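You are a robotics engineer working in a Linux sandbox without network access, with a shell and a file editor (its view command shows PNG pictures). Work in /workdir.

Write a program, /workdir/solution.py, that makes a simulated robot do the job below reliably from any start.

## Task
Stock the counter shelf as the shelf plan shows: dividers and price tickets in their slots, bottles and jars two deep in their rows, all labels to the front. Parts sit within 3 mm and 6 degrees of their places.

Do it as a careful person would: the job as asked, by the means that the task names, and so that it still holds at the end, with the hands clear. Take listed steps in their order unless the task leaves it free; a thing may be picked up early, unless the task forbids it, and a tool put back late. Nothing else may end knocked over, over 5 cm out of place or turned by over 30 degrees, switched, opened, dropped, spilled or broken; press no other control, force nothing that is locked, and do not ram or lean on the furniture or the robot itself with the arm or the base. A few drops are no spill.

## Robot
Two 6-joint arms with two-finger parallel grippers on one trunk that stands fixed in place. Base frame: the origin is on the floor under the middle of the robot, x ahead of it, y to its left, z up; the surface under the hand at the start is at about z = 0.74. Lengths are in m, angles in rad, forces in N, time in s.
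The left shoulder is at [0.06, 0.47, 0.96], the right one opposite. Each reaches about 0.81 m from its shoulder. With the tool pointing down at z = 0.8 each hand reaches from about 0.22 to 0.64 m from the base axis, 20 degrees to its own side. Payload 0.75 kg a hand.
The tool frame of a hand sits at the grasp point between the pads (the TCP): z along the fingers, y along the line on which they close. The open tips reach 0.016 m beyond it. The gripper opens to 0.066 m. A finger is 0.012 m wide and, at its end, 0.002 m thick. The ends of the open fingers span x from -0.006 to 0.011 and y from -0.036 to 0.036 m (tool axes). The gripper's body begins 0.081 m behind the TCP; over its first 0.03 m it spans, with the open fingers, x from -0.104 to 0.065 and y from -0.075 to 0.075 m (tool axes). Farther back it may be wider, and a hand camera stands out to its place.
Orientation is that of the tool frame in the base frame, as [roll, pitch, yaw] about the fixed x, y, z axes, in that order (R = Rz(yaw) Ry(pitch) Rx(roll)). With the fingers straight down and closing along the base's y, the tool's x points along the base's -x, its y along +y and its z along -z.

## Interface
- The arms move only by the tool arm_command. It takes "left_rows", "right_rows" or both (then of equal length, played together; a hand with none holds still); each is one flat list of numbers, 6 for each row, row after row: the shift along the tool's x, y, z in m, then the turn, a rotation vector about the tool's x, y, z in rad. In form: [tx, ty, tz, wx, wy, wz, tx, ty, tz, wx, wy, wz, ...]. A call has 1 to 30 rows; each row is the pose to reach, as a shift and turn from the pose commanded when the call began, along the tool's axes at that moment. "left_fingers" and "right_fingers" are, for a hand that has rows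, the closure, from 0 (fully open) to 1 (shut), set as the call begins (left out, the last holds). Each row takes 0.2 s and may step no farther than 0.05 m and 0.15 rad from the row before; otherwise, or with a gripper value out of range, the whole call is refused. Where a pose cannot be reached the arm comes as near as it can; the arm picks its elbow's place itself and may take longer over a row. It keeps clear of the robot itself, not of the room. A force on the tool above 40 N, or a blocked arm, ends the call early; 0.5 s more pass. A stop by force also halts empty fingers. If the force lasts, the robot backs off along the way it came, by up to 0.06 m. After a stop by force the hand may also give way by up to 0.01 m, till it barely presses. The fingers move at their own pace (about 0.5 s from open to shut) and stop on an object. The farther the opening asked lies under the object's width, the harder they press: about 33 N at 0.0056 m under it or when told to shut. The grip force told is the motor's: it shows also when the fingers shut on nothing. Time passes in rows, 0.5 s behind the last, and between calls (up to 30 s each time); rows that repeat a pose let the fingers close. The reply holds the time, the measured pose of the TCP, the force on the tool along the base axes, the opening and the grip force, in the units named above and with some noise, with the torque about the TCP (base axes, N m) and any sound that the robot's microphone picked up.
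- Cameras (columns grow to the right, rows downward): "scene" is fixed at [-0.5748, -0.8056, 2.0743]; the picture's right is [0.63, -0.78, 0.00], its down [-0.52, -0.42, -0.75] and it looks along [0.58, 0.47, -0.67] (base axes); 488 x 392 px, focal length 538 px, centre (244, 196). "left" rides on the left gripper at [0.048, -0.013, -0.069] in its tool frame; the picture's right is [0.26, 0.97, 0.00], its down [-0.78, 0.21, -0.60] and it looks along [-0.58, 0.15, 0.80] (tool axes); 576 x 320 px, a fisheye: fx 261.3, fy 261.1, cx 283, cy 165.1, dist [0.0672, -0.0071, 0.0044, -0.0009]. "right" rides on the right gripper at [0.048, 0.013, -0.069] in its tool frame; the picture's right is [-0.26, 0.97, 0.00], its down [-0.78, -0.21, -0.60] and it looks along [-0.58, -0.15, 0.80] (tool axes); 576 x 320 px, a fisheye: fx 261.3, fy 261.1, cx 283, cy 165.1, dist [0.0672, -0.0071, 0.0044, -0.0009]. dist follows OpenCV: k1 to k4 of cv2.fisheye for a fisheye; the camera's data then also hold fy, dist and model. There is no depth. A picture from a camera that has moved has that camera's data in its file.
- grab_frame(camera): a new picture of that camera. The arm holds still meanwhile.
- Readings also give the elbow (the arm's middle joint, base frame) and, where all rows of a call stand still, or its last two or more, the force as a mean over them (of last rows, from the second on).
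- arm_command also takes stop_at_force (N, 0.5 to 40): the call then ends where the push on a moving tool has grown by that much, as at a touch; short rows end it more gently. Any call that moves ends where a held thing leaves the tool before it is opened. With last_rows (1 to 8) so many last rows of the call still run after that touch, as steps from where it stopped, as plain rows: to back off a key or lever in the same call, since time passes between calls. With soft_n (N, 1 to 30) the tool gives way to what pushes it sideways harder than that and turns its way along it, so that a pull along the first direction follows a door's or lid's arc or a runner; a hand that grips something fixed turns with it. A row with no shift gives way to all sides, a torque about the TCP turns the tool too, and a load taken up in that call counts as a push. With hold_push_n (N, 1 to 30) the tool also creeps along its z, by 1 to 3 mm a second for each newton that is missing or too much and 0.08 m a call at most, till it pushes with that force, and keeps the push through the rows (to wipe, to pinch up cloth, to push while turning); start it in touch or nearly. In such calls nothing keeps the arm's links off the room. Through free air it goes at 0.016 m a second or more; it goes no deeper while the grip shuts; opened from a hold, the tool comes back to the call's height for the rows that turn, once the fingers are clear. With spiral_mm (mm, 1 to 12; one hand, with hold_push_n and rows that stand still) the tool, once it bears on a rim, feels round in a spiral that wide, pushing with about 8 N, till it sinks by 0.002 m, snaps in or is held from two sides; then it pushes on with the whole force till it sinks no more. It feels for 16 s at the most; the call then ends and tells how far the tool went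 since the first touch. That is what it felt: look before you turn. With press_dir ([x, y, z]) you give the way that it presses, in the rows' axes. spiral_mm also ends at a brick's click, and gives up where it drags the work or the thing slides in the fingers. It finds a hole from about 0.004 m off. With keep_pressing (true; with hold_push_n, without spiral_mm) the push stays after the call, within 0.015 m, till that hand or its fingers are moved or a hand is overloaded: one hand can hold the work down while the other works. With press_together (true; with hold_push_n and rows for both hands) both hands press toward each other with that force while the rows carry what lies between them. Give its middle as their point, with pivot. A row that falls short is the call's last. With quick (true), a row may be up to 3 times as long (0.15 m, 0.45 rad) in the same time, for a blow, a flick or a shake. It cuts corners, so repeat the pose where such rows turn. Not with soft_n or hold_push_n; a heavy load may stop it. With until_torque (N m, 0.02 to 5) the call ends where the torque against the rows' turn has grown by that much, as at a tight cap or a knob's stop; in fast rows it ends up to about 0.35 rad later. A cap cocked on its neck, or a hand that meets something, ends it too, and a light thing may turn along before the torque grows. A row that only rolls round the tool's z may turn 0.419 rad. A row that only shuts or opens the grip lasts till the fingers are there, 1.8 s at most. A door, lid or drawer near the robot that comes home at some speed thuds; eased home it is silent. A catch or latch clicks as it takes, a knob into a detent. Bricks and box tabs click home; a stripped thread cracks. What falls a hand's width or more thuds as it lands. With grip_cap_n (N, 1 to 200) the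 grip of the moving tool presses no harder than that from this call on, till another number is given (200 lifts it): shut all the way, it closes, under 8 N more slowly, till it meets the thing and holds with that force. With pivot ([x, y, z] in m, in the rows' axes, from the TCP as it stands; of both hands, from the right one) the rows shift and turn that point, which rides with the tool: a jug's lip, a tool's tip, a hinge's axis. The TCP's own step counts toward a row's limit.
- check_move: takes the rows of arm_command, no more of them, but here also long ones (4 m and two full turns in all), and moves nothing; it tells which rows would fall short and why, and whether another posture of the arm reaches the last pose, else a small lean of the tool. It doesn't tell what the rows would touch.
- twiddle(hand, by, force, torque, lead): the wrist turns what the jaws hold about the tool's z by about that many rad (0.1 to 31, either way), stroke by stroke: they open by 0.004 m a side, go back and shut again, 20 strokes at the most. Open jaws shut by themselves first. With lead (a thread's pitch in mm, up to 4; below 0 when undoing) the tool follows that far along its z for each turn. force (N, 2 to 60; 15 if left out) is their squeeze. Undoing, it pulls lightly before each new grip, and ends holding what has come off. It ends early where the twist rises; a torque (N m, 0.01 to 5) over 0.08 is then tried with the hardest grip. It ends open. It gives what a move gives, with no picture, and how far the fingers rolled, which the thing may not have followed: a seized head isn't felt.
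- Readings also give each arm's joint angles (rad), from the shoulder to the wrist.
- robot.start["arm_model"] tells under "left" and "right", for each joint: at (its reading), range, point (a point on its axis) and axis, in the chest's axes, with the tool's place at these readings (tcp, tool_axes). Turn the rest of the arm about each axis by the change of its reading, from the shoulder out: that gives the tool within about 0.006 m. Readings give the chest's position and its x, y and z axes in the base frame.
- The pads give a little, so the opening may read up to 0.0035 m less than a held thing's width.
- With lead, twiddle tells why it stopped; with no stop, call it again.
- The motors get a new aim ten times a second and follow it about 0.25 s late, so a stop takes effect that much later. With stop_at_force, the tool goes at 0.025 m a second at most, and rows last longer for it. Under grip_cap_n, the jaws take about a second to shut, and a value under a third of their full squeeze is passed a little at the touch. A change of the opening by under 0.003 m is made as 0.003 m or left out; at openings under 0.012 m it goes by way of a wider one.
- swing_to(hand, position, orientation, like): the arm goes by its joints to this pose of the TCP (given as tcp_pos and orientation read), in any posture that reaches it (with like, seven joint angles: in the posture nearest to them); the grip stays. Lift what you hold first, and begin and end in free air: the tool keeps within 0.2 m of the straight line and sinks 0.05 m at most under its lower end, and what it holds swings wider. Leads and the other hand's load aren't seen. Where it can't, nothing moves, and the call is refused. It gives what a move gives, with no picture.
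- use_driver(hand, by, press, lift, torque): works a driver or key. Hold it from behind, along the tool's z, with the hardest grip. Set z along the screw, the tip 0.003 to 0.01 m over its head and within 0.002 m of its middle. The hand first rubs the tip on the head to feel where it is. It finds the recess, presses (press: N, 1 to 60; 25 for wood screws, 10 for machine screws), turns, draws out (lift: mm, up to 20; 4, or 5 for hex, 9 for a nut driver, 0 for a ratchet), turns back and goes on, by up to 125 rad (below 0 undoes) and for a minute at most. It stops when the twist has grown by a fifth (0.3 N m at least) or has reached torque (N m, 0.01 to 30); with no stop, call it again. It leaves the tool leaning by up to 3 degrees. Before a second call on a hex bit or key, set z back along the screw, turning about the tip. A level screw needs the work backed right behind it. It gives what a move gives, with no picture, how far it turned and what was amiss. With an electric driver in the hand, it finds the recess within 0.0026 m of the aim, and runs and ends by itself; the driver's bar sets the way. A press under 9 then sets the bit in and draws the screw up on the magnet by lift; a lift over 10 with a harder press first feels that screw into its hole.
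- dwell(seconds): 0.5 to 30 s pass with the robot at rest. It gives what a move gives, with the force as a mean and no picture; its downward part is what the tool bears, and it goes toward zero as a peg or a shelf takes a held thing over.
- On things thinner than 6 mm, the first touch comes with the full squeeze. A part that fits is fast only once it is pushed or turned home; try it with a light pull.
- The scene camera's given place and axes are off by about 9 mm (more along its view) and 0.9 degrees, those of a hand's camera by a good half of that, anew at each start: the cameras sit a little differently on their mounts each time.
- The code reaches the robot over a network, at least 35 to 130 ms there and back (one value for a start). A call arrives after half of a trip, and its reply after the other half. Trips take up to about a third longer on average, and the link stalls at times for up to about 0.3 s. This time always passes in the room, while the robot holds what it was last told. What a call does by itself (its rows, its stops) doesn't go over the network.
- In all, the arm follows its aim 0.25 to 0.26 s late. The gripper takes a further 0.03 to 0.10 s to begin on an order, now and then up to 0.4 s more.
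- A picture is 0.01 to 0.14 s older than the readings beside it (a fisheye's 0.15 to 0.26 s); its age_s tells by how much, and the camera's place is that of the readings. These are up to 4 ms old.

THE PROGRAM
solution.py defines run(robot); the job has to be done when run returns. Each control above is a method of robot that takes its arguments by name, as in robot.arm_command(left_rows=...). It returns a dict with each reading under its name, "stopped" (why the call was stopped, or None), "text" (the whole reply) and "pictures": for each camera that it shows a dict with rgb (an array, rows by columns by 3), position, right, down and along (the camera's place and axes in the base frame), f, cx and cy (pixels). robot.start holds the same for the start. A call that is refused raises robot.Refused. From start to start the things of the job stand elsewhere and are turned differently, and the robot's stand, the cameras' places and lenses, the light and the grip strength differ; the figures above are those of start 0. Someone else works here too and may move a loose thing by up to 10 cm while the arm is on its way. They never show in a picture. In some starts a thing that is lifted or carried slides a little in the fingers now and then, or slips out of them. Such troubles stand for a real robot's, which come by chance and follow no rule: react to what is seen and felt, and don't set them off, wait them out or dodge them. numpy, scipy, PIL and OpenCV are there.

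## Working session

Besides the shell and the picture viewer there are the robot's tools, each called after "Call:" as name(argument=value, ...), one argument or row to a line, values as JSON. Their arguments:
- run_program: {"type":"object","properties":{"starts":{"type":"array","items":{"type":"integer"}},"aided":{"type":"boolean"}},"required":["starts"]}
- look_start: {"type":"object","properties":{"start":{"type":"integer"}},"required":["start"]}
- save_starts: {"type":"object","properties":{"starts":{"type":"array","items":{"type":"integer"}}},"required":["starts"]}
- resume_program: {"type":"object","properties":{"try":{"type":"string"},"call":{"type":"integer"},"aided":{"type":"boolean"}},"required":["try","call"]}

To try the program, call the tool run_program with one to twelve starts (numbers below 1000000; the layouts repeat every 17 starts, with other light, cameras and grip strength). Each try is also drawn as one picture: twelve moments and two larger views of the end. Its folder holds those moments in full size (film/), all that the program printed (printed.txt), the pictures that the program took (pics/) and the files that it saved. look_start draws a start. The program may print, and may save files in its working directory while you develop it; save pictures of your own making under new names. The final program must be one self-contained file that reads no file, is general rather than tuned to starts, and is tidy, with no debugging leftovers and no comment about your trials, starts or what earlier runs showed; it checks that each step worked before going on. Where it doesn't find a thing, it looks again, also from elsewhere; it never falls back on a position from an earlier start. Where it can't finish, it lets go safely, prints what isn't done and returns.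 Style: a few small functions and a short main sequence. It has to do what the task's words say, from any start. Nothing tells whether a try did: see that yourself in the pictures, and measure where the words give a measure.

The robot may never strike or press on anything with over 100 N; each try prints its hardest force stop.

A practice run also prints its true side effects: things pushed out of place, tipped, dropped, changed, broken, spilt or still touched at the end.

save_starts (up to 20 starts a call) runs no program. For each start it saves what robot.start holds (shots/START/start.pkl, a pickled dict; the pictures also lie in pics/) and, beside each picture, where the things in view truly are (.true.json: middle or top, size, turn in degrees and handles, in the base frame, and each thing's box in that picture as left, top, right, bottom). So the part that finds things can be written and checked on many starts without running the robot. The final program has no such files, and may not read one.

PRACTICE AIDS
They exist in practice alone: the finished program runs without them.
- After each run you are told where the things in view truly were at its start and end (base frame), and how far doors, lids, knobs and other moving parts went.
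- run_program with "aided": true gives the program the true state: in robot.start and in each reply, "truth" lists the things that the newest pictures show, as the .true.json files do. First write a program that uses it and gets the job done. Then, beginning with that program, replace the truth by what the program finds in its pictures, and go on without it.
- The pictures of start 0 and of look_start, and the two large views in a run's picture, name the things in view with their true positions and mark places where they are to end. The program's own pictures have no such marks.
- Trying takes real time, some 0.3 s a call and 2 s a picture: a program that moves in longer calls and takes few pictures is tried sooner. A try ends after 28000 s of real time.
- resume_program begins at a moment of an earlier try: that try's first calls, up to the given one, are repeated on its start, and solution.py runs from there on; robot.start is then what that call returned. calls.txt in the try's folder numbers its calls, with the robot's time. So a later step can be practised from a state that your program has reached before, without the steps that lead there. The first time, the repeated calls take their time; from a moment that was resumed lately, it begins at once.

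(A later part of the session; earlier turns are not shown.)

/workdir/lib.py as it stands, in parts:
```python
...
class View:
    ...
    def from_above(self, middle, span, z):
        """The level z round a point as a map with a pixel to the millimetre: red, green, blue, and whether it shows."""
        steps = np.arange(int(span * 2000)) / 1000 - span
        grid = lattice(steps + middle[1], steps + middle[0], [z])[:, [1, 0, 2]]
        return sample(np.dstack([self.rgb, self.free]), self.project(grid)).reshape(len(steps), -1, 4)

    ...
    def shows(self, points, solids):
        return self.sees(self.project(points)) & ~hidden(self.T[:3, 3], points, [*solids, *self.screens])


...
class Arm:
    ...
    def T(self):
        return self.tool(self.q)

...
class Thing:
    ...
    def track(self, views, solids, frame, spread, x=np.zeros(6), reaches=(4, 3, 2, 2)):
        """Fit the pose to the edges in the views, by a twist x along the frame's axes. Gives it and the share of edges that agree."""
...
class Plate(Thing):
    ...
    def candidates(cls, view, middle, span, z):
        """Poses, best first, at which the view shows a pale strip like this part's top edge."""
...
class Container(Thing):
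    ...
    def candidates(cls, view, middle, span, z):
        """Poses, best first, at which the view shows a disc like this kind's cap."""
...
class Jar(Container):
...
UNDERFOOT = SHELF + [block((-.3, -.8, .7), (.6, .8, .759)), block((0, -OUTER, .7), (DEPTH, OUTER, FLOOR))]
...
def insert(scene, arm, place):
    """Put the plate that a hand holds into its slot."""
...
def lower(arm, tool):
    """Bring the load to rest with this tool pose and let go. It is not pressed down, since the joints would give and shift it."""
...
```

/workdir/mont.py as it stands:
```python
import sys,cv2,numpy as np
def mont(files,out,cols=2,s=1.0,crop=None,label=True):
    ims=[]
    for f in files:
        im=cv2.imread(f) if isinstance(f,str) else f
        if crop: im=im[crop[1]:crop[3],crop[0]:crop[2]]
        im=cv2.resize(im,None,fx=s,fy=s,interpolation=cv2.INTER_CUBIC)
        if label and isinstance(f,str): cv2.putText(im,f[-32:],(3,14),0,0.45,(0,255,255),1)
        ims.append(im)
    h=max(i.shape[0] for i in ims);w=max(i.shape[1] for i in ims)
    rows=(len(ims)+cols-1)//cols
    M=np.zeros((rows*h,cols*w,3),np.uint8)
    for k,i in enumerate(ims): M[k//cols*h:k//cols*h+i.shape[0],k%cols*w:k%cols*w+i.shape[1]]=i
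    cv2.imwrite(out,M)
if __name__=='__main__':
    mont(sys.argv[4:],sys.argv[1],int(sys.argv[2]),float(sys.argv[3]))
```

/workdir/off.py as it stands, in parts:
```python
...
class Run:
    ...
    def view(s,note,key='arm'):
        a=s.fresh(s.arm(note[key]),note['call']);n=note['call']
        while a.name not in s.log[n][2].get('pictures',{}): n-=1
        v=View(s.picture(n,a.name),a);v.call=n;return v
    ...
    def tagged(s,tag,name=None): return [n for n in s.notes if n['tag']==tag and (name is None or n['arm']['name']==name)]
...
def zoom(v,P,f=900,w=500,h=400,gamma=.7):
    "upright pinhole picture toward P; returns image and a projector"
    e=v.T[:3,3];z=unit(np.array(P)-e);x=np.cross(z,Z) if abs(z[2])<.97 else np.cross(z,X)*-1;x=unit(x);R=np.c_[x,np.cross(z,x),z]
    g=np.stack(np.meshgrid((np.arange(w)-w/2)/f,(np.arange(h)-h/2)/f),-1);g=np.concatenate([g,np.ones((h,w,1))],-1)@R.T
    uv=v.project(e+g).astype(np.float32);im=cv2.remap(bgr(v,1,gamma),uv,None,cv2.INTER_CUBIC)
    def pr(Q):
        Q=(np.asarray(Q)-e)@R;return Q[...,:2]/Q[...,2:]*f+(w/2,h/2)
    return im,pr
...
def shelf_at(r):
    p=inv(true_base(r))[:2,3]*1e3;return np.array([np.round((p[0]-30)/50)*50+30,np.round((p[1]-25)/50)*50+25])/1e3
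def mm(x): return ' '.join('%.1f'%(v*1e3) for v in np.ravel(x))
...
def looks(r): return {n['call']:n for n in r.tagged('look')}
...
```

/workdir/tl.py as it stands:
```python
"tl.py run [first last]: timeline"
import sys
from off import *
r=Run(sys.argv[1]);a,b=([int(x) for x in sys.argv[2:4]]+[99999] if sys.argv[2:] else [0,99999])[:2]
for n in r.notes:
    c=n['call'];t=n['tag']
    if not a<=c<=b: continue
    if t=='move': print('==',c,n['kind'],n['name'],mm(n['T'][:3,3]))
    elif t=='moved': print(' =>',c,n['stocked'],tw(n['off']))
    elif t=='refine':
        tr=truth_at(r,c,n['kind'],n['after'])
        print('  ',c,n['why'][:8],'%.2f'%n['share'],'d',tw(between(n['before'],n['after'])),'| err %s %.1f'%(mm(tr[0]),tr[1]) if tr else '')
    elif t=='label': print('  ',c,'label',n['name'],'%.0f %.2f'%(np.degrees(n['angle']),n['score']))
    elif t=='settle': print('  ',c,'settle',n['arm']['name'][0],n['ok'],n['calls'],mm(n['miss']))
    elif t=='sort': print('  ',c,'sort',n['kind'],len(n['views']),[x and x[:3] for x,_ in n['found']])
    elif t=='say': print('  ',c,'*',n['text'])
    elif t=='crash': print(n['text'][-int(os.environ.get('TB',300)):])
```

Call:
run_program(
  starts=[150,151,152,153,154,155,156,157,158,159,160,161],
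  aided=true,
)

```text
start 150: the program ran to its end; ended at 1604 s after 700 calls; force stops 0; side effects: none; picture: runs/026_start150/film.png
truly, at the start (base frame, m): shelf divider middle [0.429, 0.357, 0.778], turned -23.0 degrees; shelf divider middle [0.414, 0.322, 0.778], turned -23.0 degrees; shelf divider middle [0.399, 0.287, 0.778], turned -23.0 degrees; shelf divider middle [0.384, 0.252, 0.778], turned -23.0 degrees; herb price ticket middle [0.356, 0.114, 0.772], turned -83.0 degrees; cheese price ticket middle [0.366, 0.031, 0.772], turned -83.0 degrees; coriander price ticket middle [0.376, -0.051, 0.772], turned -83.0 degrees; tandoori price ticket middle [0.386, -0.134, 0.772], turned -83.0 degrees; coriander sauce bottle middle [0.642, 0.346, 0.842], turned -68.0 degrees; coriander sauce bottle middle [0.625, 0.272, 0.842], turned -113.0 degrees; coriander sauce bottle middle [0.716, 0.329, 0.842], turned -153.0 degrees; coriander sauce bottle middle [0.699, 0.255, 0.842], turned -83.0 degrees; herb dip jar middle [0.356, -0.365, 0.788], turned -110.0 degrees; tandoori dip jar middle [0.371, -0.448, 0.788], turned -65.0 degrees; cheese dip jar middle [0.44, -0.35, 0.788], turned -40.0 degrees; herb dip jar middle [0.455, -0.432, 0.788], turned -75.0 degrees
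truly, at the end (base frame, m): shelf divider middle [0.52, -0.145, 0.788], turned 180.0 degrees; shelf divider middle [0.52, -0.065, 0.788], turned 180.0 degrees; shelf divider middle [0.52, 0.015, 0.788], turned 180.0 degrees; shelf divider middle [0.52, 0.095, 0.788], turned -180.0 degrees; herb price ticket middle [0.44, -0.105, 0.794], turned -90.0 degrees; cheese price ticket middle [0.44, -0.185, 0.794], turned -90.0 degrees; coriander price ticket middle [0.44, 0.095, 0.794], turned -90.0 degrees; tandoori price ticket middle [0.44, -0.025, 0.794], turned -90.0 degrees; coriander sauce bottle middle [0.556, 0.136, 0.868], turned -92.0 degrees; coriander sauce bottle middle [0.556, 0.056, 0.868], turned -90.0 degrees; coriander sauce bottle middle [0.484, 0.136, 0.868], turned -88.0 degrees; coriander sauce bottle middle [0.486, 0.057, 0.868], turned -90.0 degrees; herb dip jar middle [0.554, -0.105, 0.814], turned -89.0 degrees; tandoori dip jar middle [0.555, -0.025, 0.814], turned -90.0 degrees; cheese dip jar middle [0.556, -0.184, 0.814], turned -89.0 degrees; herb dip jar middle [0.486, -0.106, 0.814], turned -89.0 degrees
D+ D+ D+ D+ T+ T+ T+ T+ B- B+ B+ B- B+ B- B+ J+ J+ J+ J+ J+ J+

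start 151: the program ran to its end; ended at 1355 s after 597 calls; force stops 0; side effects: none; picture: runs/026_start151/film.png
truly, at the start (base frame, m): shelf divider middle [0.343, 0.463, 0.778], turned 2.0 degrees; shelf divider middle [0.344, 0.425, 0.778], turned 2.0 degrees; shelf divider middle [0.346, 0.387, 0.778], turned 2.0 degrees; shelf divider middle [0.347, 0.349, 0.778], turned 2.0 degrees; herb price ticket middle [0.319, 0.151, 0.772], turned -76.0 degrees; cheese price ticket middle [0.34, 0.071, 0.772], turned -76.0 degrees; coriander price ticket middle [0.361, -0.01, 0.772], turned -76.0 degrees; tandoori price ticket middle [0.381, -0.09, 0.772], turned -76.0 degrees; coriander sauce bottle middle [0.504, 0.432, 0.842], turned -53.0 degrees; coriander sauce bottle middle [0.506, 0.356, 0.842], turned -98.0 degrees; coriander sauce bottle middle [0.58, 0.434, 0.842], turned -138.0 degrees; coriander sauce bottle middle [0.582, 0.358, 0.842], turned -68.0 degrees; herb dip jar middle [0.415, -0.23, 0.788], turned -122.0 degrees; tandoori dip jar middle [0.412, -0.314, 0.788], turned -77.0 degrees; cheese dip jar middle [0.5, -0.233, 0.788], turned -52.0 degrees; herb dip jar middle [0.497, -0.317, 0.788], turned -87.0 degrees
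truly, at the end (base frame, m): shelf divider middle [0.52, 0.195, 0.788], turned 0.0 degrees; shelf divider middle [0.52, 0.115, 0.788], turned -180.0 degrees; shelf divider middle [0.52, 0.035, 0.788], turned 0.0 degrees; shelf divider middle [0.52, -0.045, 0.788], turned -180.0 degrees; herb price ticket middle [0.44, -0.005, 0.794], turned -90.0 degrees; cheese price ticket middle [0.44, -0.085, 0.794], turned -90.0 degrees; coriander price ticket middle [0.44, 0.195, 0.794], turned -90.0 degrees; tandoori price ticket middle [0.44, 0.075, 0.794], turned -90.0 degrees; coriander sauce bottle middle [0.555, 0.155, 0.868], turned -92.0 degrees; coriander sauce bottle middle [0.556, 0.236, 0.868], turned -89.0 degrees; coriander sauce bottle middle [0.485, 0.156, 0.868], turned -90.0 degrees; coriander sauce bottle middle [0.485, 0.235, 0.868], turned -90.0 degrees; herb dip jar middle [0.555, -0.005, 0.814], turned -91.0 degrees; tandoori dip jar middle [0.557, 0.075, 0.814], turned -90.0 degrees; cheese dip jar middle [0.556, -0.086, 0.814], turned -90.0 degrees; herb dip jar middle [0.485, -0.004, 0.814], turned -90.0 degrees
D+ D+ D+ D+ T+ T+ T+ T+ B+ B+ B+ B+ J+ J+ J+ J+ J+ J+

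start 152: the program ran to its end; ended at 1561 s after 660 calls; force stops 0; side effects: none; picture: runs/026_start152/film.png
truly, at the start (base frame, m): shelf divider middle [0.346, 0.282, 0.778], turned -3.0 degrees; shelf divider middle [0.344, 0.244, 0.778], turned -3.0 degrees; shelf divider middle [0.343, 0.207, 0.778], turned -3.0 degrees; shelf divider middle [0.341, 0.169, 0.778], turned -3.0 degrees; herb price ticket middle [0.327, 0.082, 0.772], turned -87.0 degrees; cheese price ticket middle [0.332, -0.001, 0.772], turned -87.0 degrees; coriander price ticket middle [0.337, -0.084, 0.772], turned -87.0 degrees; tandoori price ticket middle [0.342, -0.167, 0.772], turned -87.0 degrees; coriander sauce bottle middle [0.5, 0.302, 0.842], turned -50.0 degrees; coriander sauce bottle middle [0.507, 0.226, 0.842], turned -95.0 degrees; coriander sauce bottle middle [0.576, 0.309, 0.842], turned -135.0 degrees; coriander sauce bottle middle [0.582, 0.233, 0.842], turned -65.0 degrees; herb dip jar middle [0.324, -0.418, 0.788], turned -105.0 degrees; tandoori dip jar middle [0.346, -0.499, 0.788], turned -60.0 degrees; cheese dip jar middle [0.406, -0.396, 0.788], turned -35.0 degrees; herb dip jar middle [0.428, -0.477, 0.788], turned -70.0 degrees
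truly, at the end (base frame, m): shelf divider middle [0.52, -0.195, 0.788], turned -180.0 degrees; shelf divider middle [0.52, -0.115, 0.788], turned -180.0 degrees; shelf divider middle [0.52, -0.035, 0.788], turned 0.0 degrees; shelf divider middle [0.52, 0.045, 0.788], turned -180.0 degrees; herb price ticket middle [0.44, -0.155, 0.794], turned -90.0 degrees; cheese price ticket middle [0.44, -0.235, 0.794], turned -90.0 degrees; coriander price ticket middle [0.44, 0.045, 0.794], turned -90.0 degrees; tandoori price ticket middle [0.44, -0.075, 0.794], turned -90.0 degrees; coriander sauce bottle middle [0.556, 0.004, 0.868], turned -92.0 degrees; coriander sauce bottle middle [0.555, 0.086, 0.868], turned -89.0 degrees; coriander sauce bottle middle [0.486, 0.006, 0.868], turned -90.0 degrees; coriander sauce bottle middle [0.485, 0.085, 0.868], turned -89.0 degrees; herb dip jar middle [0.555, -0.155, 0.814], turned -90.0 degrees; tandoori dip jar middle [0.555, -0.074, 0.814], turned -90.0 degrees; cheese dip jar middle [0.556, -0.235, 0.814], turned -89.0 degrees; herb dip jar middle [0.486, -0.156, 0.814], turned -90.0 degrees
D+ D+ D+ D+ T+ T+ T+ T+ B+ B+ B+ B- B+ J+ J+ J+ J+ J+ J+

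start 153: the program ran to its end; ended at 1800 s after 775 calls; force stops 0; side effects: none; picture: runs/026_start153/film.png
truly, at the start (base frame, m): shelf divider middle [0.411, 0.341, 0.778], turned 13.0 degrees; shelf divider middle [0.42, 0.304, 0.778], turned 13.0 degrees; shelf divider middle [0.429, 0.267, 0.778], turned 13.0 degrees; shelf divider middle [0.437, 0.23, 0.778], turned 13.0 degrees; herb price ticket middle [0.378, 0.078, 0.772], turned -98.0 degrees; cheese price ticket middle [0.366, -0.004, 0.772], turned -98.0 degrees; coriander price ticket middle [0.354, -0.087, 0.772], turned -98.0 degrees; tandoori price ticket middle [0.343, -0.169, 0.772], turned -98.0 degrees; coriander sauce bottle middle [0.619, 0.32, 0.842], turned -69.0 degrees; coriander sauce bottle middle [0.6, 0.247, 0.842], turned -114.0 degrees; coriander sauce bottle middle [0.692, 0.301, 0.842], turned -154.0 degrees; coriander sauce bottle middle [0.673, 0.228, 0.842], turned -84.0 degrees; herb dip jar middle [0.382, -0.296, 0.788], turned -136.0 degrees; tandoori dip jar middle [0.359, -0.377, 0.788], turned -91.0 degrees; cheese dip jar middle [0.464, -0.319, 0.788], turned -66.0 degrees; herb dip jar middle [0.441, -0.4, 0.788], turned -101.0 degrees
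truly, at the end (base frame, m): shelf divider middle [0.52, 0.095, 0.788], turned 0.0 degrees; shelf divider middle [0.52, 0.015, 0.788], turned 0.0 degrees; shelf divider middle [0.52, -0.065, 0.788], turned 180.0 degrees; shelf divider middle [0.52, -0.145, 0.788], turned -180.0 degrees; herb price ticket middle [0.44, -0.105, 0.794], turned -90.0 degrees; cheese price ticket middle [0.44, -0.185, 0.794], turned -90.0 degrees; coriander price ticket middle [0.44, 0.095, 0.794], turned -90.0 degrees; tandoori price ticket middle [0.44, -0.025, 0.794], turned -90.0 degrees; coriander sauce bottle middle [0.554, 0.136, 0.868], turned -86.0 degrees; coriander sauce bottle middle [0.555, 0.055, 0.868], turned -91.0 degrees; coriander sauce bottle middle [0.485, 0.135, 0.868], turned -88.0 degrees; coriander sauce bottle middle [0.485, 0.055, 0.868], turned -89.0 degrees; herb dip jar middle [0.555, -0.106, 0.814], turned -90.0 degrees; tandoori dip jar middle [0.555, -0.024, 0.814], turned -87.0 degrees; cheese dip jar middle [0.556, -0.184, 0.814], turned -91.0 degrees; herb dip jar middle [0.485, -0.107, 0.814], turned -90.0 degrees
421 left arm has stopped: stopped in row 29 (left hand): the
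719 right arm has stopped: stopped in row 8 (right hand): th
D+ D+ D+ D+ T+ T+ T+ T+ B+ B+ B- B- B- B+ B- B+ J+ J+ J+ J+ J- J+ J- J+

start 154: the program ran to its end; ended at 1360 s after 607 calls; force stops 0; side effects: none; picture: runs/026_start154/film.png
truly, at the start (base frame, m): shelf divider middle [0.355, 0.382, 0.778], turned 5.0 degrees; shelf divider middle [0.358, 0.345, 0.778], turned 5.0 degrees; shelf divider middle [0.361, 0.307, 0.778], turned 5.0 degrees; shelf divider middle [0.364, 0.269, 0.778], turned 5.0 degrees; herb price ticket middle [0.297, 0.141, 0.772], turned -91.0 degrees; cheese price ticket middle [0.295, 0.058, 0.772], turned -91.0 degrees; coriander price ticket middle [0.293, -0.025, 0.772], turned -91.0 degrees; tandoori price ticket middle [0.291, -0.108, 0.772], turned -91.0 degrees; coriander sauce bottle middle [0.583, 0.395, 0.842], turned -51.0 degrees; coriander sauce bottle middle [0.589, 0.32, 0.842], turned -96.0 degrees; coriander sauce bottle middle [0.659, 0.401, 0.842], turned -136.0 degrees; coriander sauce bottle middle [0.664, 0.325, 0.842], turned -66.0 degrees; herb dip jar middle [0.361, -0.272, 0.788], turned -126.0 degrees; tandoori dip jar middle [0.352, -0.355, 0.788], turned -81.0 degrees; cheese dip jar middle [0.445, -0.28, 0.788], turned -56.0 degrees; herb dip jar middle [0.436, -0.364, 0.788], turned -91.0 degrees
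truly, at the end (base frame, m): shelf divider middle [0.52, 0.145, 0.788], turned -180.0 degrees; shelf divider middle [0.52, 0.065, 0.788], turned -180.0 degrees; shelf divider middle [0.52, -0.015, 0.788], turned 0.0 degrees; shelf divider middle [0.52, -0.095, 0.788], turned -180.0 degrees; herb price ticket middle [0.44, -0.054, 0.794], turned -90.0 degrees; cheese price ticket middle [0.44, -0.134, 0.794], turned -90.0 degrees; coriander price ticket middle [0.44, 0.145, 0.794], turned -90.0 degrees; tandoori price ticket middle [0.44, 0.025, 0.794], turned -90.0 degrees; coriander sauce bottle middle [0.556, 0.105, 0.868], turned -91.0 degrees; coriander sauce bottle middle [0.555, 0.186, 0.868], turned -90.0 degrees; coriander sauce bottle middle [0.485, 0.106, 0.868], turned -90.0 degrees; coriander sauce bottle middle [0.486, 0.185, 0.868], turned -90.0 degrees; herb dip jar middle [0.555, -0.056, 0.814], turned -90.0 degrees; tandoori dip jar middle [0.556, 0.026, 0.814], turned -90.0 degrees; cheese dip jar middle [0.556, -0.136, 0.814], turned -90.0 degrees; herb dip jar middle [0.485, -0.055, 0.814], turned -89.0 degrees
D+ D+ D+ D+ T+ T+ T+ T+ B+ B+ B+ B+ J+ J+ J+ J+ J+ J+

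start 155: the program ran to its end; ended at 1971 s after 845 calls; force stops 0; side effects: none; picture: runs/026_start155/film.png
truly, at the start (base frame, m): shelf divider middle [0.362, 0.271, 0.778], turned -6.0 degrees; shelf divider middle [0.358, 0.233, 0.778], turned -6.0 degrees; shelf divider middle [0.354, 0.195, 0.778], turned -6.0 degrees; shelf divider middle [0.35, 0.158, 0.778], turned -6.0 degrees; herb price ticket middle [0.359, -0.047, 0.772], turned -90.0 degrees; cheese price ticket middle [0.359, -0.13, 0.772], turned -90.0 degrees; coriander price ticket middle [0.358, -0.213, 0.772], turned -90.0 degrees; tandoori price ticket middle [0.358, -0.296, 0.772], turned -90.0 degrees; coriander sauce bottle middle [0.614, 0.132, 0.842], turned -22.0 degrees; coriander sauce bottle middle [0.656, 0.068, 0.842], turned -67.0 degrees; coriander sauce bottle middle [0.678, 0.173, 0.842], turned -107.0 degrees; coriander sauce bottle middle [0.72, 0.11, 0.842], turned -37.0 degrees; herb dip jar middle [0.405, -0.483, 0.788], turned -104.0 degrees; tandoori dip jar middle [0.427, -0.563, 0.788], turned -59.0 degrees; cheese dip jar middle [0.487, -0.46, 0.788], turned -34.0 degrees; herb dip jar middle [0.509, -0.541, 0.788], turned -69.0 degrees
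truly, at the end (base frame, m): shelf divider middle [0.52, -0.245, 0.788], turned 180.0 degrees; shelf divider middle [0.52, -0.165, 0.788], turned -180.0 degrees; shelf divider middle [0.52, -0.085, 0.788], turned -180.0 degrees; shelf divider middle [0.52, -0.005, 0.788], turned 0.0 degrees; herb price ticket middle [0.44, -0.205, 0.794], turned -90.0 degrees; cheese price ticket middle [0.44, -0.285, 0.794], turned -90.0 degrees; coriander price ticket middle [0.44, -0.005, 0.794], turned -90.0 degrees; tandoori price ticket middle [0.44, -0.125, 0.794], turned -90.0 degrees; coriander sauce bottle middle [0.555, -0.045, 0.868], turned -92.0 degrees; coriander sauce bottle middle [0.556, 0.035, 0.868], turned -90.0 degrees; coriander sauce bottle middle [0.485, -0.046, 0.868], turned -90.0 degrees; coriander sauce bottle middle [0.487, 0.036, 0.868], turned -90.0 degrees; herb dip jar middle [0.556, -0.206, 0.814], turned -90.0 degrees; tandoori dip jar middle [0.556, -0.125, 0.814], turned -89.0 degrees; cheese dip jar middle [0.556, -0.285, 0.814], turned -90.0 degrees; herb dip jar middle [0.484, -0.205, 0.814], turned -88.0 degrees
458 coriander bottle is not seen where it should be
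D+ D+ D+ D+ T+ T+ T+ T+ B- B- B+ B- B- B+ B+ B- B- B- B- B+ J+ J+ J+ J+ J+ J+

start 156: the program ran to its end; ended at 1398 s after 603 calls; force stops 0; side effects: none; picture: runs/026_start156/film.png
truly, at the start (base frame, m): shelf divider middle [0.418, 0.458, 0.778], turned 0.0 degrees; shelf divider middle [0.417, 0.42, 0.778], turned 0.0 degrees; shelf divider middle [0.417, 0.382, 0.778], turned 0.0 degrees; shelf divider middle [0.417, 0.344, 0.778], turned 0.0 degrees; herb price ticket middle [0.308, 0.169, 0.772], turned -75.0 degrees; cheese price ticket middle [0.329, 0.088, 0.772], turned -75.0 degrees; coriander price ticket middle [0.35, 0.008, 0.772], turned -75.0 degrees; tandoori price ticket middle [0.371, -0.072, 0.772], turned -75.0 degrees; coriander sauce bottle middle [0.565, 0.456, 0.842], turned -63.0 degrees; coriander sauce bottle middle [0.555, 0.381, 0.842], turned -108.0 degrees; coriander sauce bottle middle [0.64, 0.446, 0.842], turned -148.0 degrees; coriander sauce bottle middle [0.63, 0.371, 0.842], turned -78.0 degrees; herb dip jar middle [0.407, -0.211, 0.788], turned -139.0 degrees; tandoori dip jar middle [0.379, -0.29, 0.788], turned -94.0 degrees; cheese dip jar middle [0.487, -0.238, 0.788], turned -69.0 degrees; herb dip jar middle [0.459, -0.318, 0.788], turned -104.0 degrees
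truly, at the end (base frame, m): shelf divider middle [0.52, 0.115, 0.788], turned 0.0 degrees; shelf divider middle [0.52, -0.045, 0.788], turned 180.0 degrees; shelf divider middle [0.52, 0.035, 0.788], turned 0.0 degrees; shelf divider middle [0.52, 0.195, 0.788], turned 0.0 degrees; herb price ticket middle [0.44, -0.005, 0.794], turned -90.0 degrees; cheese price ticket middle [0.44, -0.085, 0.794], turned -90.0 degrees; coriander price ticket middle [0.44, 0.195, 0.794], turned -90.0 degrees; tandoori price ticket middle [0.44, 0.075, 0.794], turned -90.0 degrees; coriander sauce bottle middle [0.556, 0.235, 0.868], turned -91.0 degrees; coriander sauce bottle middle [0.555, 0.155, 0.868], turned -90.0 degrees; coriander sauce bottle middle [0.485, 0.234, 0.868], turned -90.0 degrees; coriander sauce bottle middle [0.485, 0.155, 0.868], turned -92.0 degrees; herb dip jar middle [0.554, -0.004, 0.814], turned -89.0 degrees; tandoori dip jar middle [0.555, 0.075, 0.814], turned -90.0 degrees; cheese dip jar middle [0.557, -0.085, 0.814], turned -90.0 degrees; herb dip jar middle [0.485, -0.005, 0.814], turned -90.0 degrees
D+ D+ D+ D+ T+ T+ T+ T+ B- B+ B+ B+ B+ J+ J+ J+ J+ J+ J+

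start 157: the program ran to its end; ended at 1701 s after 746 calls; force stops 0; side effects: none; picture: runs/026_start157/film.png
truly, at the start (base frame, m): shelf divider middle [0.391, 0.252, 0.778], turned 2.0 degrees; shelf divider middle [0.393, 0.214, 0.778], turned 2.0 degrees; shelf divider middle [0.394, 0.176, 0.778], turned 2.0 degrees; shelf divider middle [0.396, 0.138, 0.778], turned 2.0 degrees; herb price ticket middle [0.35, -0.027, 0.772], turned -89.0 degrees; cheese price ticket middle [0.351, -0.11, 0.772], turned -89.0 degrees; coriander price ticket middle [0.352, -0.193, 0.772], turned -89.0 degrees; tandoori price ticket middle [0.353, -0.276, 0.772], turned -89.0 degrees; coriander sauce bottle middle [0.565, 0.231, 0.842], turned -66.0 degrees; coriander sauce bottle middle [0.55, 0.156, 0.842], turned -111.0 degrees; coriander sauce bottle middle [0.639, 0.216, 0.842], turned -151.0 degrees; coriander sauce bottle middle [0.624, 0.142, 0.842], turned -81.0 degrees; herb dip jar middle [0.505, -0.405, 0.788], turned -143.0 degrees; tandoori dip jar middle [0.472, -0.482, 0.788], turned -98.0 degrees; cheese dip jar middle [0.583, -0.438, 0.788], turned -73.0 degrees; herb dip jar middle [0.55, -0.515, 0.788], turned -108.0 degrees
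truly, at the end (base frame, m): shelf divider middle [0.57, -0.005, 0.788], turned 0.0 degrees; shelf divider middle [0.57, -0.165, 0.788], turned 180.0 degrees; shelf divider middle [0.57, -0.085, 0.788], turned -180.0 degrees; shelf divider middle [0.57, -0.245, 0.788], turned -180.0 degrees; herb price ticket middle [0.49, -0.205, 0.794], turned -90.0 degrees; cheese price ticket middle [0.49, -0.285, 0.794], turned -90.0 degrees; coriander price ticket middle [0.49, -0.005, 0.794], turned -90.0 degrees; tandoori price ticket middle [0.49, -0.125, 0.794], turned -90.0 degrees; coriander sauce bottle middle [0.605, 0.035, 0.868], turned -91.0 degrees; coriander sauce bottle middle [0.607, -0.046, 0.868], turned -91.0 degrees; coriander sauce bottle middle [0.535, 0.035, 0.868], turned -88.0 degrees; coriander sauce bottle middle [0.535, -0.046, 0.868], turned -92.0 degrees; herb dip jar middle [0.605, -0.205, 0.814], turned -89.0 degrees; tandoori dip jar middle [0.605, -0.125, 0.814], turned -91.0 degrees; cheese dip jar middle [0.605, -0.284, 0.814], turned -90.0 degrees; herb dip jar middle [0.534, -0.204, 0.814], turned -90.0 degrees
D+ D+ D+ D+ T+ T+ T+ T+ B- B+ B+ B+ B- B+ J- J+ J+ J+ J+ J- J- J+ J+

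start 158: the program ran to its end; ended at 1424 s after 633 calls; force stops 0; side effects: none; picture: runs/026_start158/film.png
truly, at the start (base frame, m): shelf divider middle [0.359, 0.473, 0.778], turned 14.0 degrees; shelf divider middle [0.368, 0.436, 0.778], turned 14.0 degrees; shelf divider middle [0.377, 0.399, 0.778], turned 14.0 degrees; shelf divider middle [0.386, 0.362, 0.778], turned 14.0 degrees; herb price ticket middle [0.331, 0.188, 0.772], turned -96.0 degrees; cheese price ticket middle [0.322, 0.105, 0.772], turned -96.0 degrees; coriander price ticket middle [0.314, 0.023, 0.772], turned -96.0 degrees; tandoori price ticket middle [0.306, -0.06, 0.772], turned -96.0 degrees; coriander sauce bottle middle [0.576, 0.44, 0.842], turned -78.0 degrees; coriander sauce bottle middle [0.546, 0.37, 0.842], turned -123.0 degrees; coriander sauce bottle middle [0.646, 0.411, 0.842], turned -163.0 degrees; coriander sauce bottle middle [0.616, 0.341, 0.842], turned -93.0 degrees; herb dip jar middle [0.382, -0.301, 0.788], turned -99.0 degrees; tandoori dip jar middle [0.412, -0.379, 0.788], turned -54.0 degrees; cheese dip jar middle [0.462, -0.27, 0.788], turned -29.0 degrees; herb dip jar middle [0.492, -0.349, 0.788], turned -64.0 degrees
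truly, at the end (base frame, m): shelf divider middle [0.52, 0.195, 0.788], turned -180.0 degrees; shelf divider middle [0.52, 0.115, 0.788], turned -180.0 degrees; shelf divider middle [0.52, 0.035, 0.788], turned -180.0 degrees; shelf divider middle [0.52, -0.045, 0.788], turned 0.0 degrees; herb price ticket middle [0.44, -0.005, 0.794], turned -90.0 degrees; cheese price ticket middle [0.44, -0.084, 0.794], turned -90.0 degrees; coriander price ticket middle [0.44, 0.195, 0.794], turned -90.0 degrees; tandoori price ticket middle [0.44, 0.075, 0.794], turned -90.0 degrees; coriander sauce bottle middle [0.555, 0.235, 0.868], turned -90.0 degrees; coriander sauce bottle middle [0.554, 0.155, 0.868], turned -89.0 degrees; coriander sauce bottle middle [0.484, 0.235, 0.868], turned -92.0 degrees; coriander sauce bottle middle [0.485, 0.155, 0.868], turned -90.0 degrees; herb dip jar middle [0.554, -0.005, 0.814], turned -89.0 degrees; tandoori dip jar middle [0.555, 0.076, 0.814], turned -90.0 degrees; cheese dip jar middle [0.556, -0.085, 0.814], turned -90.0 degrees; herb dip jar middle [0.486, -0.005, 0.814], turned -90.0 degrees
D+ D+ D+ D+ T+ T+ T+ T+ B+ B+ B+ B- B+ J+ J+ J- J+ J+ J+ J+

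start 159: the program ran to its end; ended at 1421 s after 609 calls; force stops 0; side effects: none; picture: runs/026_start159/film.png
truly, at the start (base frame, m): shelf divider middle [0.388, 0.369, 0.778], turned -24.0 degrees; shelf divider middle [0.373, 0.335, 0.778], turned -24.0 degrees; shelf divider middle [0.358, 0.3, 0.778], turned -24.0 degrees; shelf divider middle [0.343, 0.265, 0.778], turned -24.0 degrees; herb price ticket middle [0.362, 0.09, 0.772], turned -99.0 degrees; cheese price ticket middle [0.349, 0.008, 0.772], turned -99.0 degrees; coriander price ticket middle [0.336, -0.074, 0.772], turned -99.0 degrees; tandoori price ticket middle [0.322, -0.156, 0.772], turned -99.0 degrees; coriander sauce bottle middle [0.56, 0.379, 0.842], turned -74.0 degrees; coriander sauce bottle middle [0.536, 0.307, 0.842], turned -119.0 degrees; coriander sauce bottle middle [0.632, 0.354, 0.842], turned -159.0 degrees; coriander sauce bottle middle [0.608, 0.282, 0.842], turned -89.0 degrees; herb dip jar middle [0.438, -0.288, 0.788], turned -133.0 degrees; tandoori dip jar middle [0.419, -0.37, 0.788], turned -88.0 degrees; cheese dip jar middle [0.521, -0.308, 0.788], turned -63.0 degrees; herb dip jar middle [0.502, -0.39, 0.788], turned -98.0 degrees
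truly, at the end (base frame, m): shelf divider middle [0.52, -0.095, 0.788], turned -180.0 degrees; shelf divider middle [0.52, -0.015, 0.788], turned -180.0 degrees; shelf divider middle [0.52, 0.065, 0.788], turned -180.0 degrees; shelf divider middle [0.52, 0.145, 0.788], turned -180.0 degrees; herb price ticket middle [0.44, -0.055, 0.794], turned -90.0 degrees; cheese price ticket middle [0.44, -0.135, 0.794], turned -90.0 degrees; coriander price ticket middle [0.44, 0.145, 0.794], turned -90.0 degrees; tandoori price ticket middle [0.44, 0.025, 0.794], turned -90.0 degrees; coriander sauce bottle middle [0.555, 0.185, 0.868], turned -90.0 degrees; coriander sauce bottle middle [0.555, 0.106, 0.868], turned -90.0 degrees; coriander sauce bottle middle [0.485, 0.184, 0.868], turned -88.0 degrees; coriander sauce bottle middle [0.486, 0.105, 0.868], turned -91.0 degrees; herb dip jar middle [0.554, -0.055, 0.814], turned -89.0 degrees; tandoori dip jar middle [0.555, 0.025, 0.814], turned -90.0 degrees; cheese dip jar middle [0.556, -0.134, 0.814], turned -90.0 degrees; herb dip jar middle [0.486, -0.056, 0.814], turned -89.0 degrees
D+ D+ D+ D+ T+ T+ T+ T+ B+ B+ B+ B+ J+ J+ J+ J+ J+ J+

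start 160: the program ran to its end; ended at 1841 s after 772 calls; force stops 0; side effects: none; picture: runs/026_start160/film.png
truly, at the start (base frame, m): shelf divider middle [0.401, 0.286, 0.778], turned 15.0 degrees; shelf divider middle [0.411, 0.249, 0.778], turned 15.0 degrees; shelf divider middle [0.421, 0.212, 0.778], turned 15.0 degrees; shelf divider middle [0.431, 0.176, 0.778], turned 15.0 degrees; herb price ticket middle [0.408, 0.058, 0.772], turned -84.0 degrees; cheese price ticket middle [0.416, -0.024, 0.772], turned -84.0 degrees; coriander price ticket middle [0.425, -0.107, 0.772], turned -84.0 degrees; tandoori price ticket middle [0.434, -0.19, 0.772], turned -84.0 degrees; coriander sauce bottle middle [0.664, 0.286, 0.842], turned -41.0 degrees; coriander sauce bottle middle [0.683, 0.213, 0.842], turned -86.0 degrees; coriander sauce bottle middle [0.738, 0.305, 0.842], turned -126.0 degrees; coriander sauce bottle middle [0.757, 0.232, 0.842], turned -56.0 degrees; herb dip jar middle [0.47, -0.337, 0.788], turned -154.0 degrees; tandoori dip jar middle [0.423, -0.406, 0.788], turned -109.0 degrees; cheese dip jar middle [0.541, -0.384, 0.788], turned -84.0 degrees; herb dip jar middle [0.494, -0.454, 0.788], turned -119.0 degrees
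truly, at the end (base frame, m): shelf divider middle [0.569, 0.045, 0.788], turned -180.0 degrees; shelf divider middle [0.57, -0.035, 0.788], turned -180.0 degrees; shelf divider middle [0.57, -0.115, 0.788], turned -180.0 degrees; shelf divider middle [0.57, -0.195, 0.788], turned -180.0 degrees; herb price ticket middle [0.49, -0.155, 0.794], turned -90.0 degrees; cheese price ticket middle [0.49, -0.234, 0.794], turned -90.0 degrees; coriander price ticket middle [0.49, 0.045, 0.794], turned -90.0 degrees; tandoori price ticket middle [0.49, -0.074, 0.794], turned -90.0 degrees; coriander sauce bottle middle [0.605, 0.006, 0.868], turned -93.0 degrees; coriander sauce bottle middle [0.606, 0.085, 0.868], turned -89.0 degrees; coriander sauce bottle middle [0.536, 0.004, 0.868], turned -89.0 degrees; coriander sauce bottle middle [0.535, 0.085, 0.868], turned -91.0 degrees; herb dip jar middle [0.459, -0.366, 0.771], turned -165.0 degrees; tandoori dip jar middle [0.606, -0.074, 0.814], turned -90.0 degrees; cheese dip jar middle [0.606, -0.234, 0.814], turned -88.0 degrees; herb dip jar middle [0.605, -0.155, 0.814], turned -90.0 degrees
Not done: 1 of the 6 jars.
D+ D+ D+ D+ T+ T+ T+ T+ B+ B- B+ B- B+ B- B+ J+ J+ J+ J+ J+

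start 161: the program ran to its end; ended at 1582 s after 703 calls; force stops 0; side effects: none; picture: runs/026_start161/film.png
truly, at the start (base frame, m): shelf divider middle [0.404, 0.333, 0.778], turned 12.0 degrees; shelf divider middle [0.412, 0.296, 0.778], turned 12.0 degrees; shelf divider middle [0.421, 0.258, 0.778], turned 12.0 degrees; shelf divider middle [0.429, 0.221, 0.778], turned 12.0 degrees; herb price ticket middle [0.38, 0.082, 0.772], turned -91.0 degrees; cheese price ticket middle [0.379, -0.001, 0.772], turned -91.0 degrees; coriander price ticket middle [0.378, -0.084, 0.772], turned -91.0 degrees; tandoori price ticket middle [0.376, -0.167, 0.772], turned -91.0 degrees; coriander sauce bottle middle [0.6, 0.35, 0.842], turned -61.0 degrees; coriander sauce bottle middle [0.592, 0.275, 0.842], turned -106.0 degrees; coriander sauce bottle middle [0.676, 0.342, 0.842], turned -146.0 degrees; coriander sauce bottle middle [0.667, 0.267, 0.842], turned -76.0 degrees; herb dip jar middle [0.405, -0.31, 0.788], turned -139.0 degrees; tandoori dip jar middle [0.379, -0.389, 0.788], turned -94.0 degrees; cheese dip jar middle [0.486, -0.337, 0.788], turned -69.0 degrees; herb dip jar middle [0.459, -0.417, 0.788], turned -104.0 degrees
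truly, at the end (base frame, m): shelf divider middle [0.57, 0.095, 0.788], turned -180.0 degrees; shelf divider middle [0.57, 0.015, 0.788], turned 0.0 degrees; shelf divider middle [0.57, -0.065, 0.788], turned -180.0 degrees; shelf divider middle [0.57, -0.145, 0.788], turned 180.0 degrees; herb price ticket middle [0.49, -0.105, 0.794], turned -90.0 degrees; cheese price ticket middle [0.49, -0.185, 0.794], turned -90.0 degrees; coriander price ticket middle [0.49, 0.095, 0.794], turned -90.0 degrees; tandoori price ticket middle [0.49, -0.025, 0.794], turned -90.0 degrees; coriander sauce bottle middle [0.605, 0.135, 0.868], turned -89.0 degrees; coriander sauce bottle middle [0.606, 0.055, 0.868], turned -89.0 degrees; coriander sauce bottle middle [0.535, 0.135, 0.868], turned -85.0 degrees; coriander sauce bottle middle [0.534, 0.054, 0.868], turned -92.0 degrees; herb dip jar middle [0.605, -0.106, 0.814], turned -90.0 degrees; tandoori dip jar middle [0.605, -0.024, 0.814], turned -90.0 degrees; cheese dip jar middle [0.604, -0.185, 0.814], turned -90.0 degrees; herb dip jar middle [0.536, -0.105, 0.814], turned -89.0 degrees
D+ D+ D+ D+ T+ T+ T+ T+ B+ B- B- B+ B+ B- B+ J+ J+ J+ J+ J- J+ J+
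```

```bash
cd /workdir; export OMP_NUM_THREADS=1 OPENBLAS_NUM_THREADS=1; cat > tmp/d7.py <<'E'
"when things moved: truth changes of one kind"
import sys;sys.path.insert(0,'/workdir')
from off import *
r=Run(sys.argv[1]);word=sys.argv[2]
sh=np.r_[shelf_at(r),0];seen={}
for i,l in enumerate(r.log):
    for t in l[2].get('truth') or []:
        if word in t['name']:
            p=tuple(np.round((np.array(t['centre'])-sh)*1e3).astype(int).tolist())
            if p[2]<785 and not seen: seen[0]=1;print('low at call',i,p,t)
E
python3 tmp/d7.py 026_start160 jar; python3 tl.py 026_start160 500 800 | grep -v "settle\|review" | cut -c1-140 | head -70
```

```text
low at call 593 (-21, -291, 771) {'name': 'herb dip jar', 'centre': [0.459, -0.366, 0.771], 'size': [0.054, 0.054, 0.088], 'yaw': -165.0, 'tilt': 90, 'foot_top_z': [0.735, 0.807]}
   505 set_down 0.88 d -0.2 0.1 0.1/0.0 0.0 0.0 | err -0.8 0.1 0.1 1.7
   505 label coriander 0 0.91
 => 505 False -0.0 0.2 0.1/0.0 0.0 -40.3
== 505 Bottle coriander 55.2 160.0 966.1
   505 * pick l tilt 40 heading -65 cam under
   510 take 0.84 d -1.2 0.1 0.5/0.0 0.0 0.0 | err 0.0 0.9 0.7 1.7
   519 inspect 0.75 d 0.5 1.0 -0.1/-0.0 -0.0 0.0 | err 0.2 0.1 0.6 1.0
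   519 label coriander -1 0.92
   534 set_down 0.88 d -0.0 0.5 -0.0/-0.0 -0.0 0.0 | err 0.9 0.5 -0.0 0.8
   534 label coriander -1 0.61
 => 534 True -0.5 0.9 -0.0/-0.0 -0.0 -1.2
== 534 Jar tandoori -56.9 -331.3 831.8
   537 look_clo 0.84 d 0.3 0.4 0.4/0.0 0.0 -0.0 | err 0.4 0.1 0.2 109.0
   537 label tandoori -108 0.93
   537 * pick r tilt 50 heading -3 cam over
   541 take 0.94 d 0.5 0.2 0.3/0.0 -0.0 -0.0 | err 0.5 -0.4 0.5 0.6
   552 inspect 0.59 d 0.2 -0.1 -0.5/0.0 0.0 -0.0 | err -0.3 -0.3 0.1 0.4
   552 label tandoori -1 0.92
   564 set_down 0.76 d -0.6 -0.2 0.9/-0.0 -0.0 -0.0 | err -0.4 -0.0 0.9 0.4
   564 label tandoori -0 0.81
 => 564 True -1.0 0.6 0.9/-0.0 -0.0 -0.0
== 564 Jar herb 13.6 -379.2 831.6
   568 look_clo 0.83 d 0.3 0.6 0.0/0.0 0.0 -0.0 | err -0.1 0.4 -0.4 119.0
   568 label herb -118 0.90
   568 * pick r tilt 50 heading -23 cam under
   571 take 0.84 d -0.0 0.2 0.4/-0.0 -0.0 -0.0 | err 0.1 0.4 0.1 0.6
   580 inspect 0.62 d 0.1 -0.1 0.2/0.0 -0.0 0.0 | err -0.1 -0.7 0.7 0.1
   580 label herb -1 0.92
   589 set_down 0.76 d 0.0 1.1 0.2/-0.0 -0.0 -0.0 | err 1.2 -0.3 0.2 -0.0
   589 label herb 1 0.58
 => 589 True 0.3 1.2 0.2/-0.0 -0.0 0.6
== 589 Jar cheese 61.0 -309.4 831.5
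   592 look_clo 0.75 d 0.8 -0.5 -0.4/-0.0 0.0 -0.0 | err 0.7 -0.8 -0.8 84.0
   592 label cheese -85 0.72
   594 look_clo 0.80 d -1.4 1.5 0.8/-0.0 0.0 -0.0 | err 0.3 -0.3 -0.0 84.0
   594 label cheese -85 0.89
   594 * pick r tilt 30 heading 35 cam under
   597 take 0.80 d 0.4 -0.9 0.7/-0.0 0.0 -0.0 | err -0.6 -0.8 0.7 -1.4
   606 inspect 0.79 d -0.5 -0.3 -0.6/0.0 -0.0 -0.0 | err -1.5 -0.5 -0.1 -0.7
   606 label cheese -1 0.90
   615 set_down 0.77 d -0.5 0.5 0.4/-0.0 -0.0 -0.0 | err -0.2 0.1 0.4 -1.4
   615 label cheese 1 0.64
 => 615 True -1.1 0.8 0.4/-0.0 -0.0 1.2
== 615 Jar cheese 84.3 -426.9 831.2
   619 look_clo 0.82 d -0.6 1.3 0.2/-0.0 0.0 -0.0 | err 104.8 -134.5 16.4 165.0
   619 label cheese -140 0.83
   619 * pick r tilt 40 heading -95 cam under
   622 take 0.94 d 1.1 0.3 -0.1/-0.0 0.0 -0.0 | err 104.1 -135.5 16.3 24.6
   633 inspect 0.66 d -0.5 -0.2 0.6/0.0 -0.0 -0.0 | err -70.6 -1.2 63.9 -1.8
   633 label cheese 3 0.87
   641 set_down 0.77 d 0.9 0.2 1.0/-0.0 0.0 -0.0 | err -70.1 -2.0 1.0 -1.9
   641 label cheese -1 0.75
 => 641 True 1.0 0.9 1.0/-0.0 0.0 -1.3
== 641 Jar tandoori 131.5 -357.1 831.3
   646 look_clo 0.74 d -0.7 0.7 0.4/0.0 0.0 -0.0 | err 151.8 -65.4 16.7 165.0
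   646 label tandoori -170 0.91
   646 * pick r tilt 40 heading -65 cam under
   649 take 0.91 d 0.6 0.2 -0.2/-0.0 0.0 -0.0 | err 151.3 -65.6 16.5 -5.4
   659 inspect 0.65 d 0.1 -0.4 0.4/-0.0 -0.0 0.0 | err -70.0 0.2 68.5 0.1
   659 label tandoori -0 0.89
   667 set_down 0.84 d 0.1 0.5 0.9/-0.0 0.0 -0.0 | err -70.6 -0.7 0.9 0.0
   667 label tandoori 2 0.85
 => 667 True -0.3 0.4 0.9/-0.0 0.0 1.6
   670 sort Jar 1 []
   672 sort Jar 2 []
   674 sort Jar 3 []
   676 sort Jar 4 []
   678 sort Jar 5 []
   681 sort Jar 1 []
   683 sort Jar 2 []
```

View /workdir/runs/026_start160/film.png

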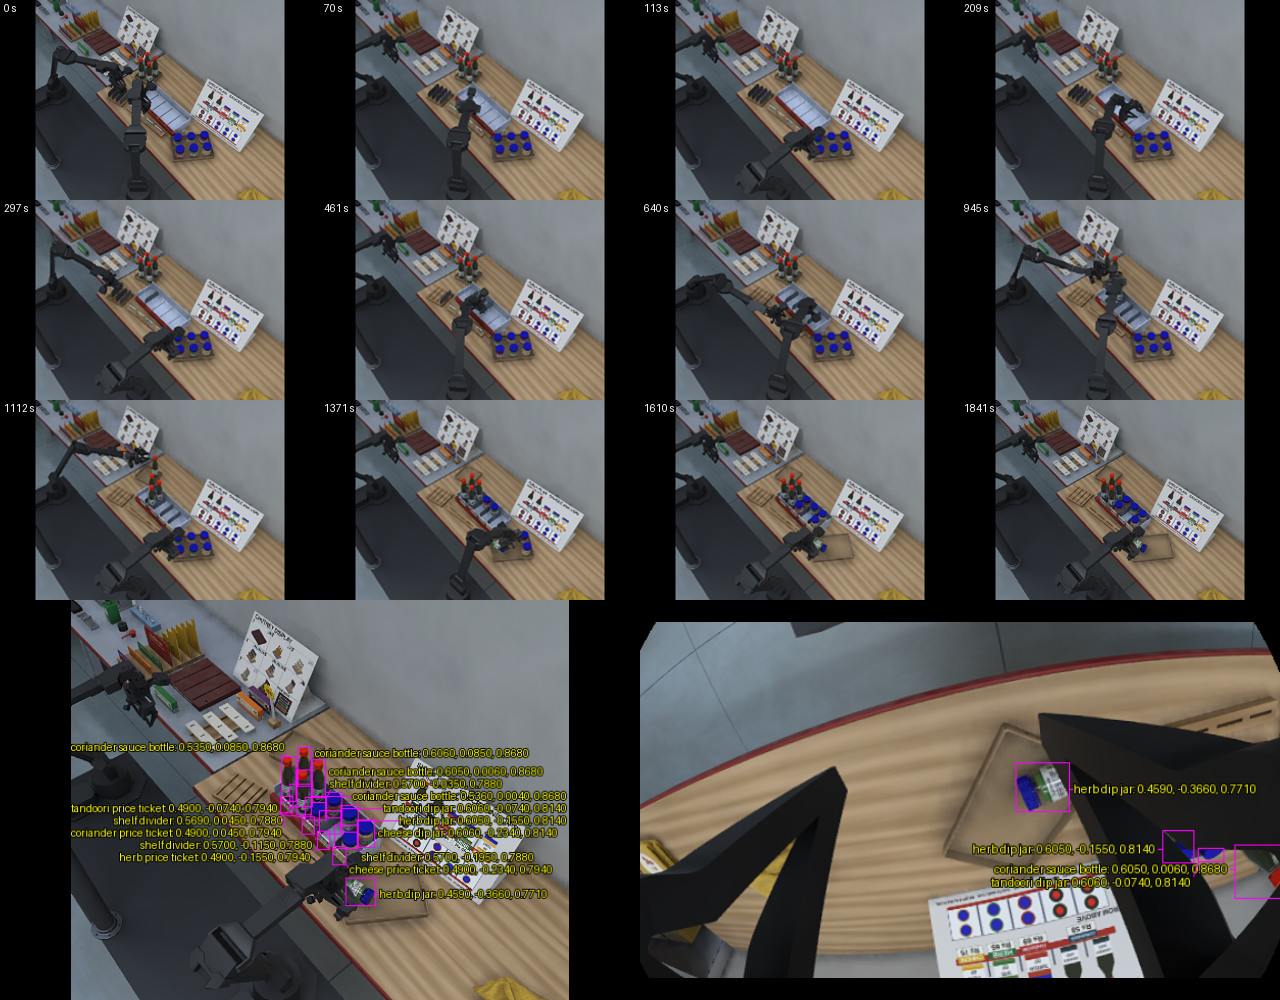

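```bash
cd /workdir; export OMP_NUM_THREADS=1 OPENBLAS_NUM_THREADS=1; python3 - <<'E'
import sys;sys.path.insert(0,'/workdir')
from off import *
r=Run('026_start160');sh=np.r_[shelf_at(r),0]
for n in r.tagged('sort'):
    if n['kind']=='Jar' and n['call']<660: print(n['call'],n['views'],[(a[:3],mm(T[:2,3])) for a,T in n['found']])
prev=None
for i,l in enumerate(r.log[:600]):
    s=[(t['name'][:4],tuple(np.round((np.array(t['centre'])-sh)*1e3).astype(int).tolist()),t['yaw']) for t in l[2].get('truth') or [] if 'herb dip' in t['name']]
    s=[x for x in s if x[1][0]<5]
    if s and s!=prev: print(i,s);prev=s
for i,l in enumerate(r.log):
    for x in l[2].get('text','').split('\n'):
        if 'hear' in x.lower() or 'sound' in x.lower() or 'thud' in x.lower(): print(i,x[:100])
# how often does a first survey come up short, over all recent runs
for d in sorted(glob.glob('runs/02[2356]_*')):
    r=Run(d[5:]);first=[n['call'] for n in r.tagged('move')][0];last={}
    for n in r.tagged('sort'):
        if n['call']<=first: last[n['kind']]=(len(n['found']),n['count'],len(n['views']))
    bad={k:v for k,v in last.items() if v[0]<v[1] or v[2]>3}
    if bad: print(d,bad)
E
```

```text
69 [69] [('tan', '131.7 -357.4'), ('tan', '-56.9 -331.6'), ('her', '13.4 -379.4'), ('che', '60.9 -309.6'), ('che', '83.8 -426.9')]
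71 [69, 71] [('tan', '131.3 -357.2'), ('tan', '-56.9 -331.6'), ('her', '13.4 -379.3'), ('che', '60.7 -309.5'), ('che', '83.8 -426.8')]
73 [69, 71, 73] [('tan', '-57.0 -331.5'), ('her', '13.4 -379.3'), ('che', '60.7 -309.5'), ('tan', '131.5 -357.3'), ('che', '83.8 -426.9')]
75 [69, 71, 73, 75] [('her', '13.5 -379.2'), ('che', '60.8 -309.4'), ('tan', '131.6 -357.1'), ('tan', '-56.9 -331.4'), ('che', '84.3 -426.9')]
77 [69, 71, 73, 75, 77] [('tan', '-56.9 -331.3'), ('tan', '131.5 -357.1'), ('che', '61.0 -309.4'), ('her', '13.6 -379.2'), ('che', '84.3 -426.9')]
0 [('herb', (-10, -262, 788), -154.0)]
591 [('herb', (0, -261, 791), -156.0)]
593 [('herb', (-21, -291, 771), -165.0)]
runs/022_start93 {'Ticket': (4, 4, 4)}
runs/022_start97 {'Divider': (4, 4, 4)}
runs/023_start106 {'Divider': (4, 4, 4)}
runs/023_start112 {'Divider': (4, 4, 4)}
runs/025_start122 {'Divider': (4, 4, 4)}
runs/026_start159 {'Ticket': (4, 4, 4)}
runs/026_start160 {'Jar': (5, 6, 5)}
```

```bash
cd /workdir; export OMP_NUM_THREADS=1 OPENBLAS_NUM_THREADS=1; cat > tmp/d8.py <<'E'
import sys;sys.path.insert(0,'/workdir')
from off import *
r=Run('026_start160');L=looks(r);V=[r.view(L[c]) for c in(69,71,73,75,77)]
P=np.array([-.010,-.262,.832]);ims=[]
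for v in V:
    c=Jar.candidates(v,np.array(Jar.SOUGHT_AT),.28,.832)
    near=[T for T in c if np.linalg.norm(T[:3,3]-P)<.02]
    print(v.call,len(c),[mm(T[:2,3]) for T in near],v.shows(P[None],UNDERFOOT))
    for T in near:
        t=Jar(T);T2,s=t.track(V,UNDERFOOT,T,Jar.STANDING,reaches=(6,4,3,2));print('   ',mm(T2[:3,3]),s)
    ims.append(zoom(v,P,700,300,260)[0])
    ims.append(np.uint8(v.from_above(P,.13,.832)[...,2::-1]).copy())
    ims[-1]=cv2.copyMakeBorder(ims[-1],0,0,0,40,0)
mont(ims,'/workdir/tmp/a.png',4)
E
python3 tmp/d8.py
```

```text
69 5 [] [False]
71 6 ['-14.0 -277.0'] [False]
    -13.1 -273.0 831.7 0.1245136186770428
73 6 ['-20.0 -269.0'] [False]
    -12.9 -263.0 831.8 0.2290748898678414
75 6 ['-8.0 -264.0'] [ True]
    -9.7 -261.6 832.0 0.874439461883408
77 6 ['-9.0 -261.0'] [ True]
    -9.7 -261.6 832.0 0.8699551569506726
```

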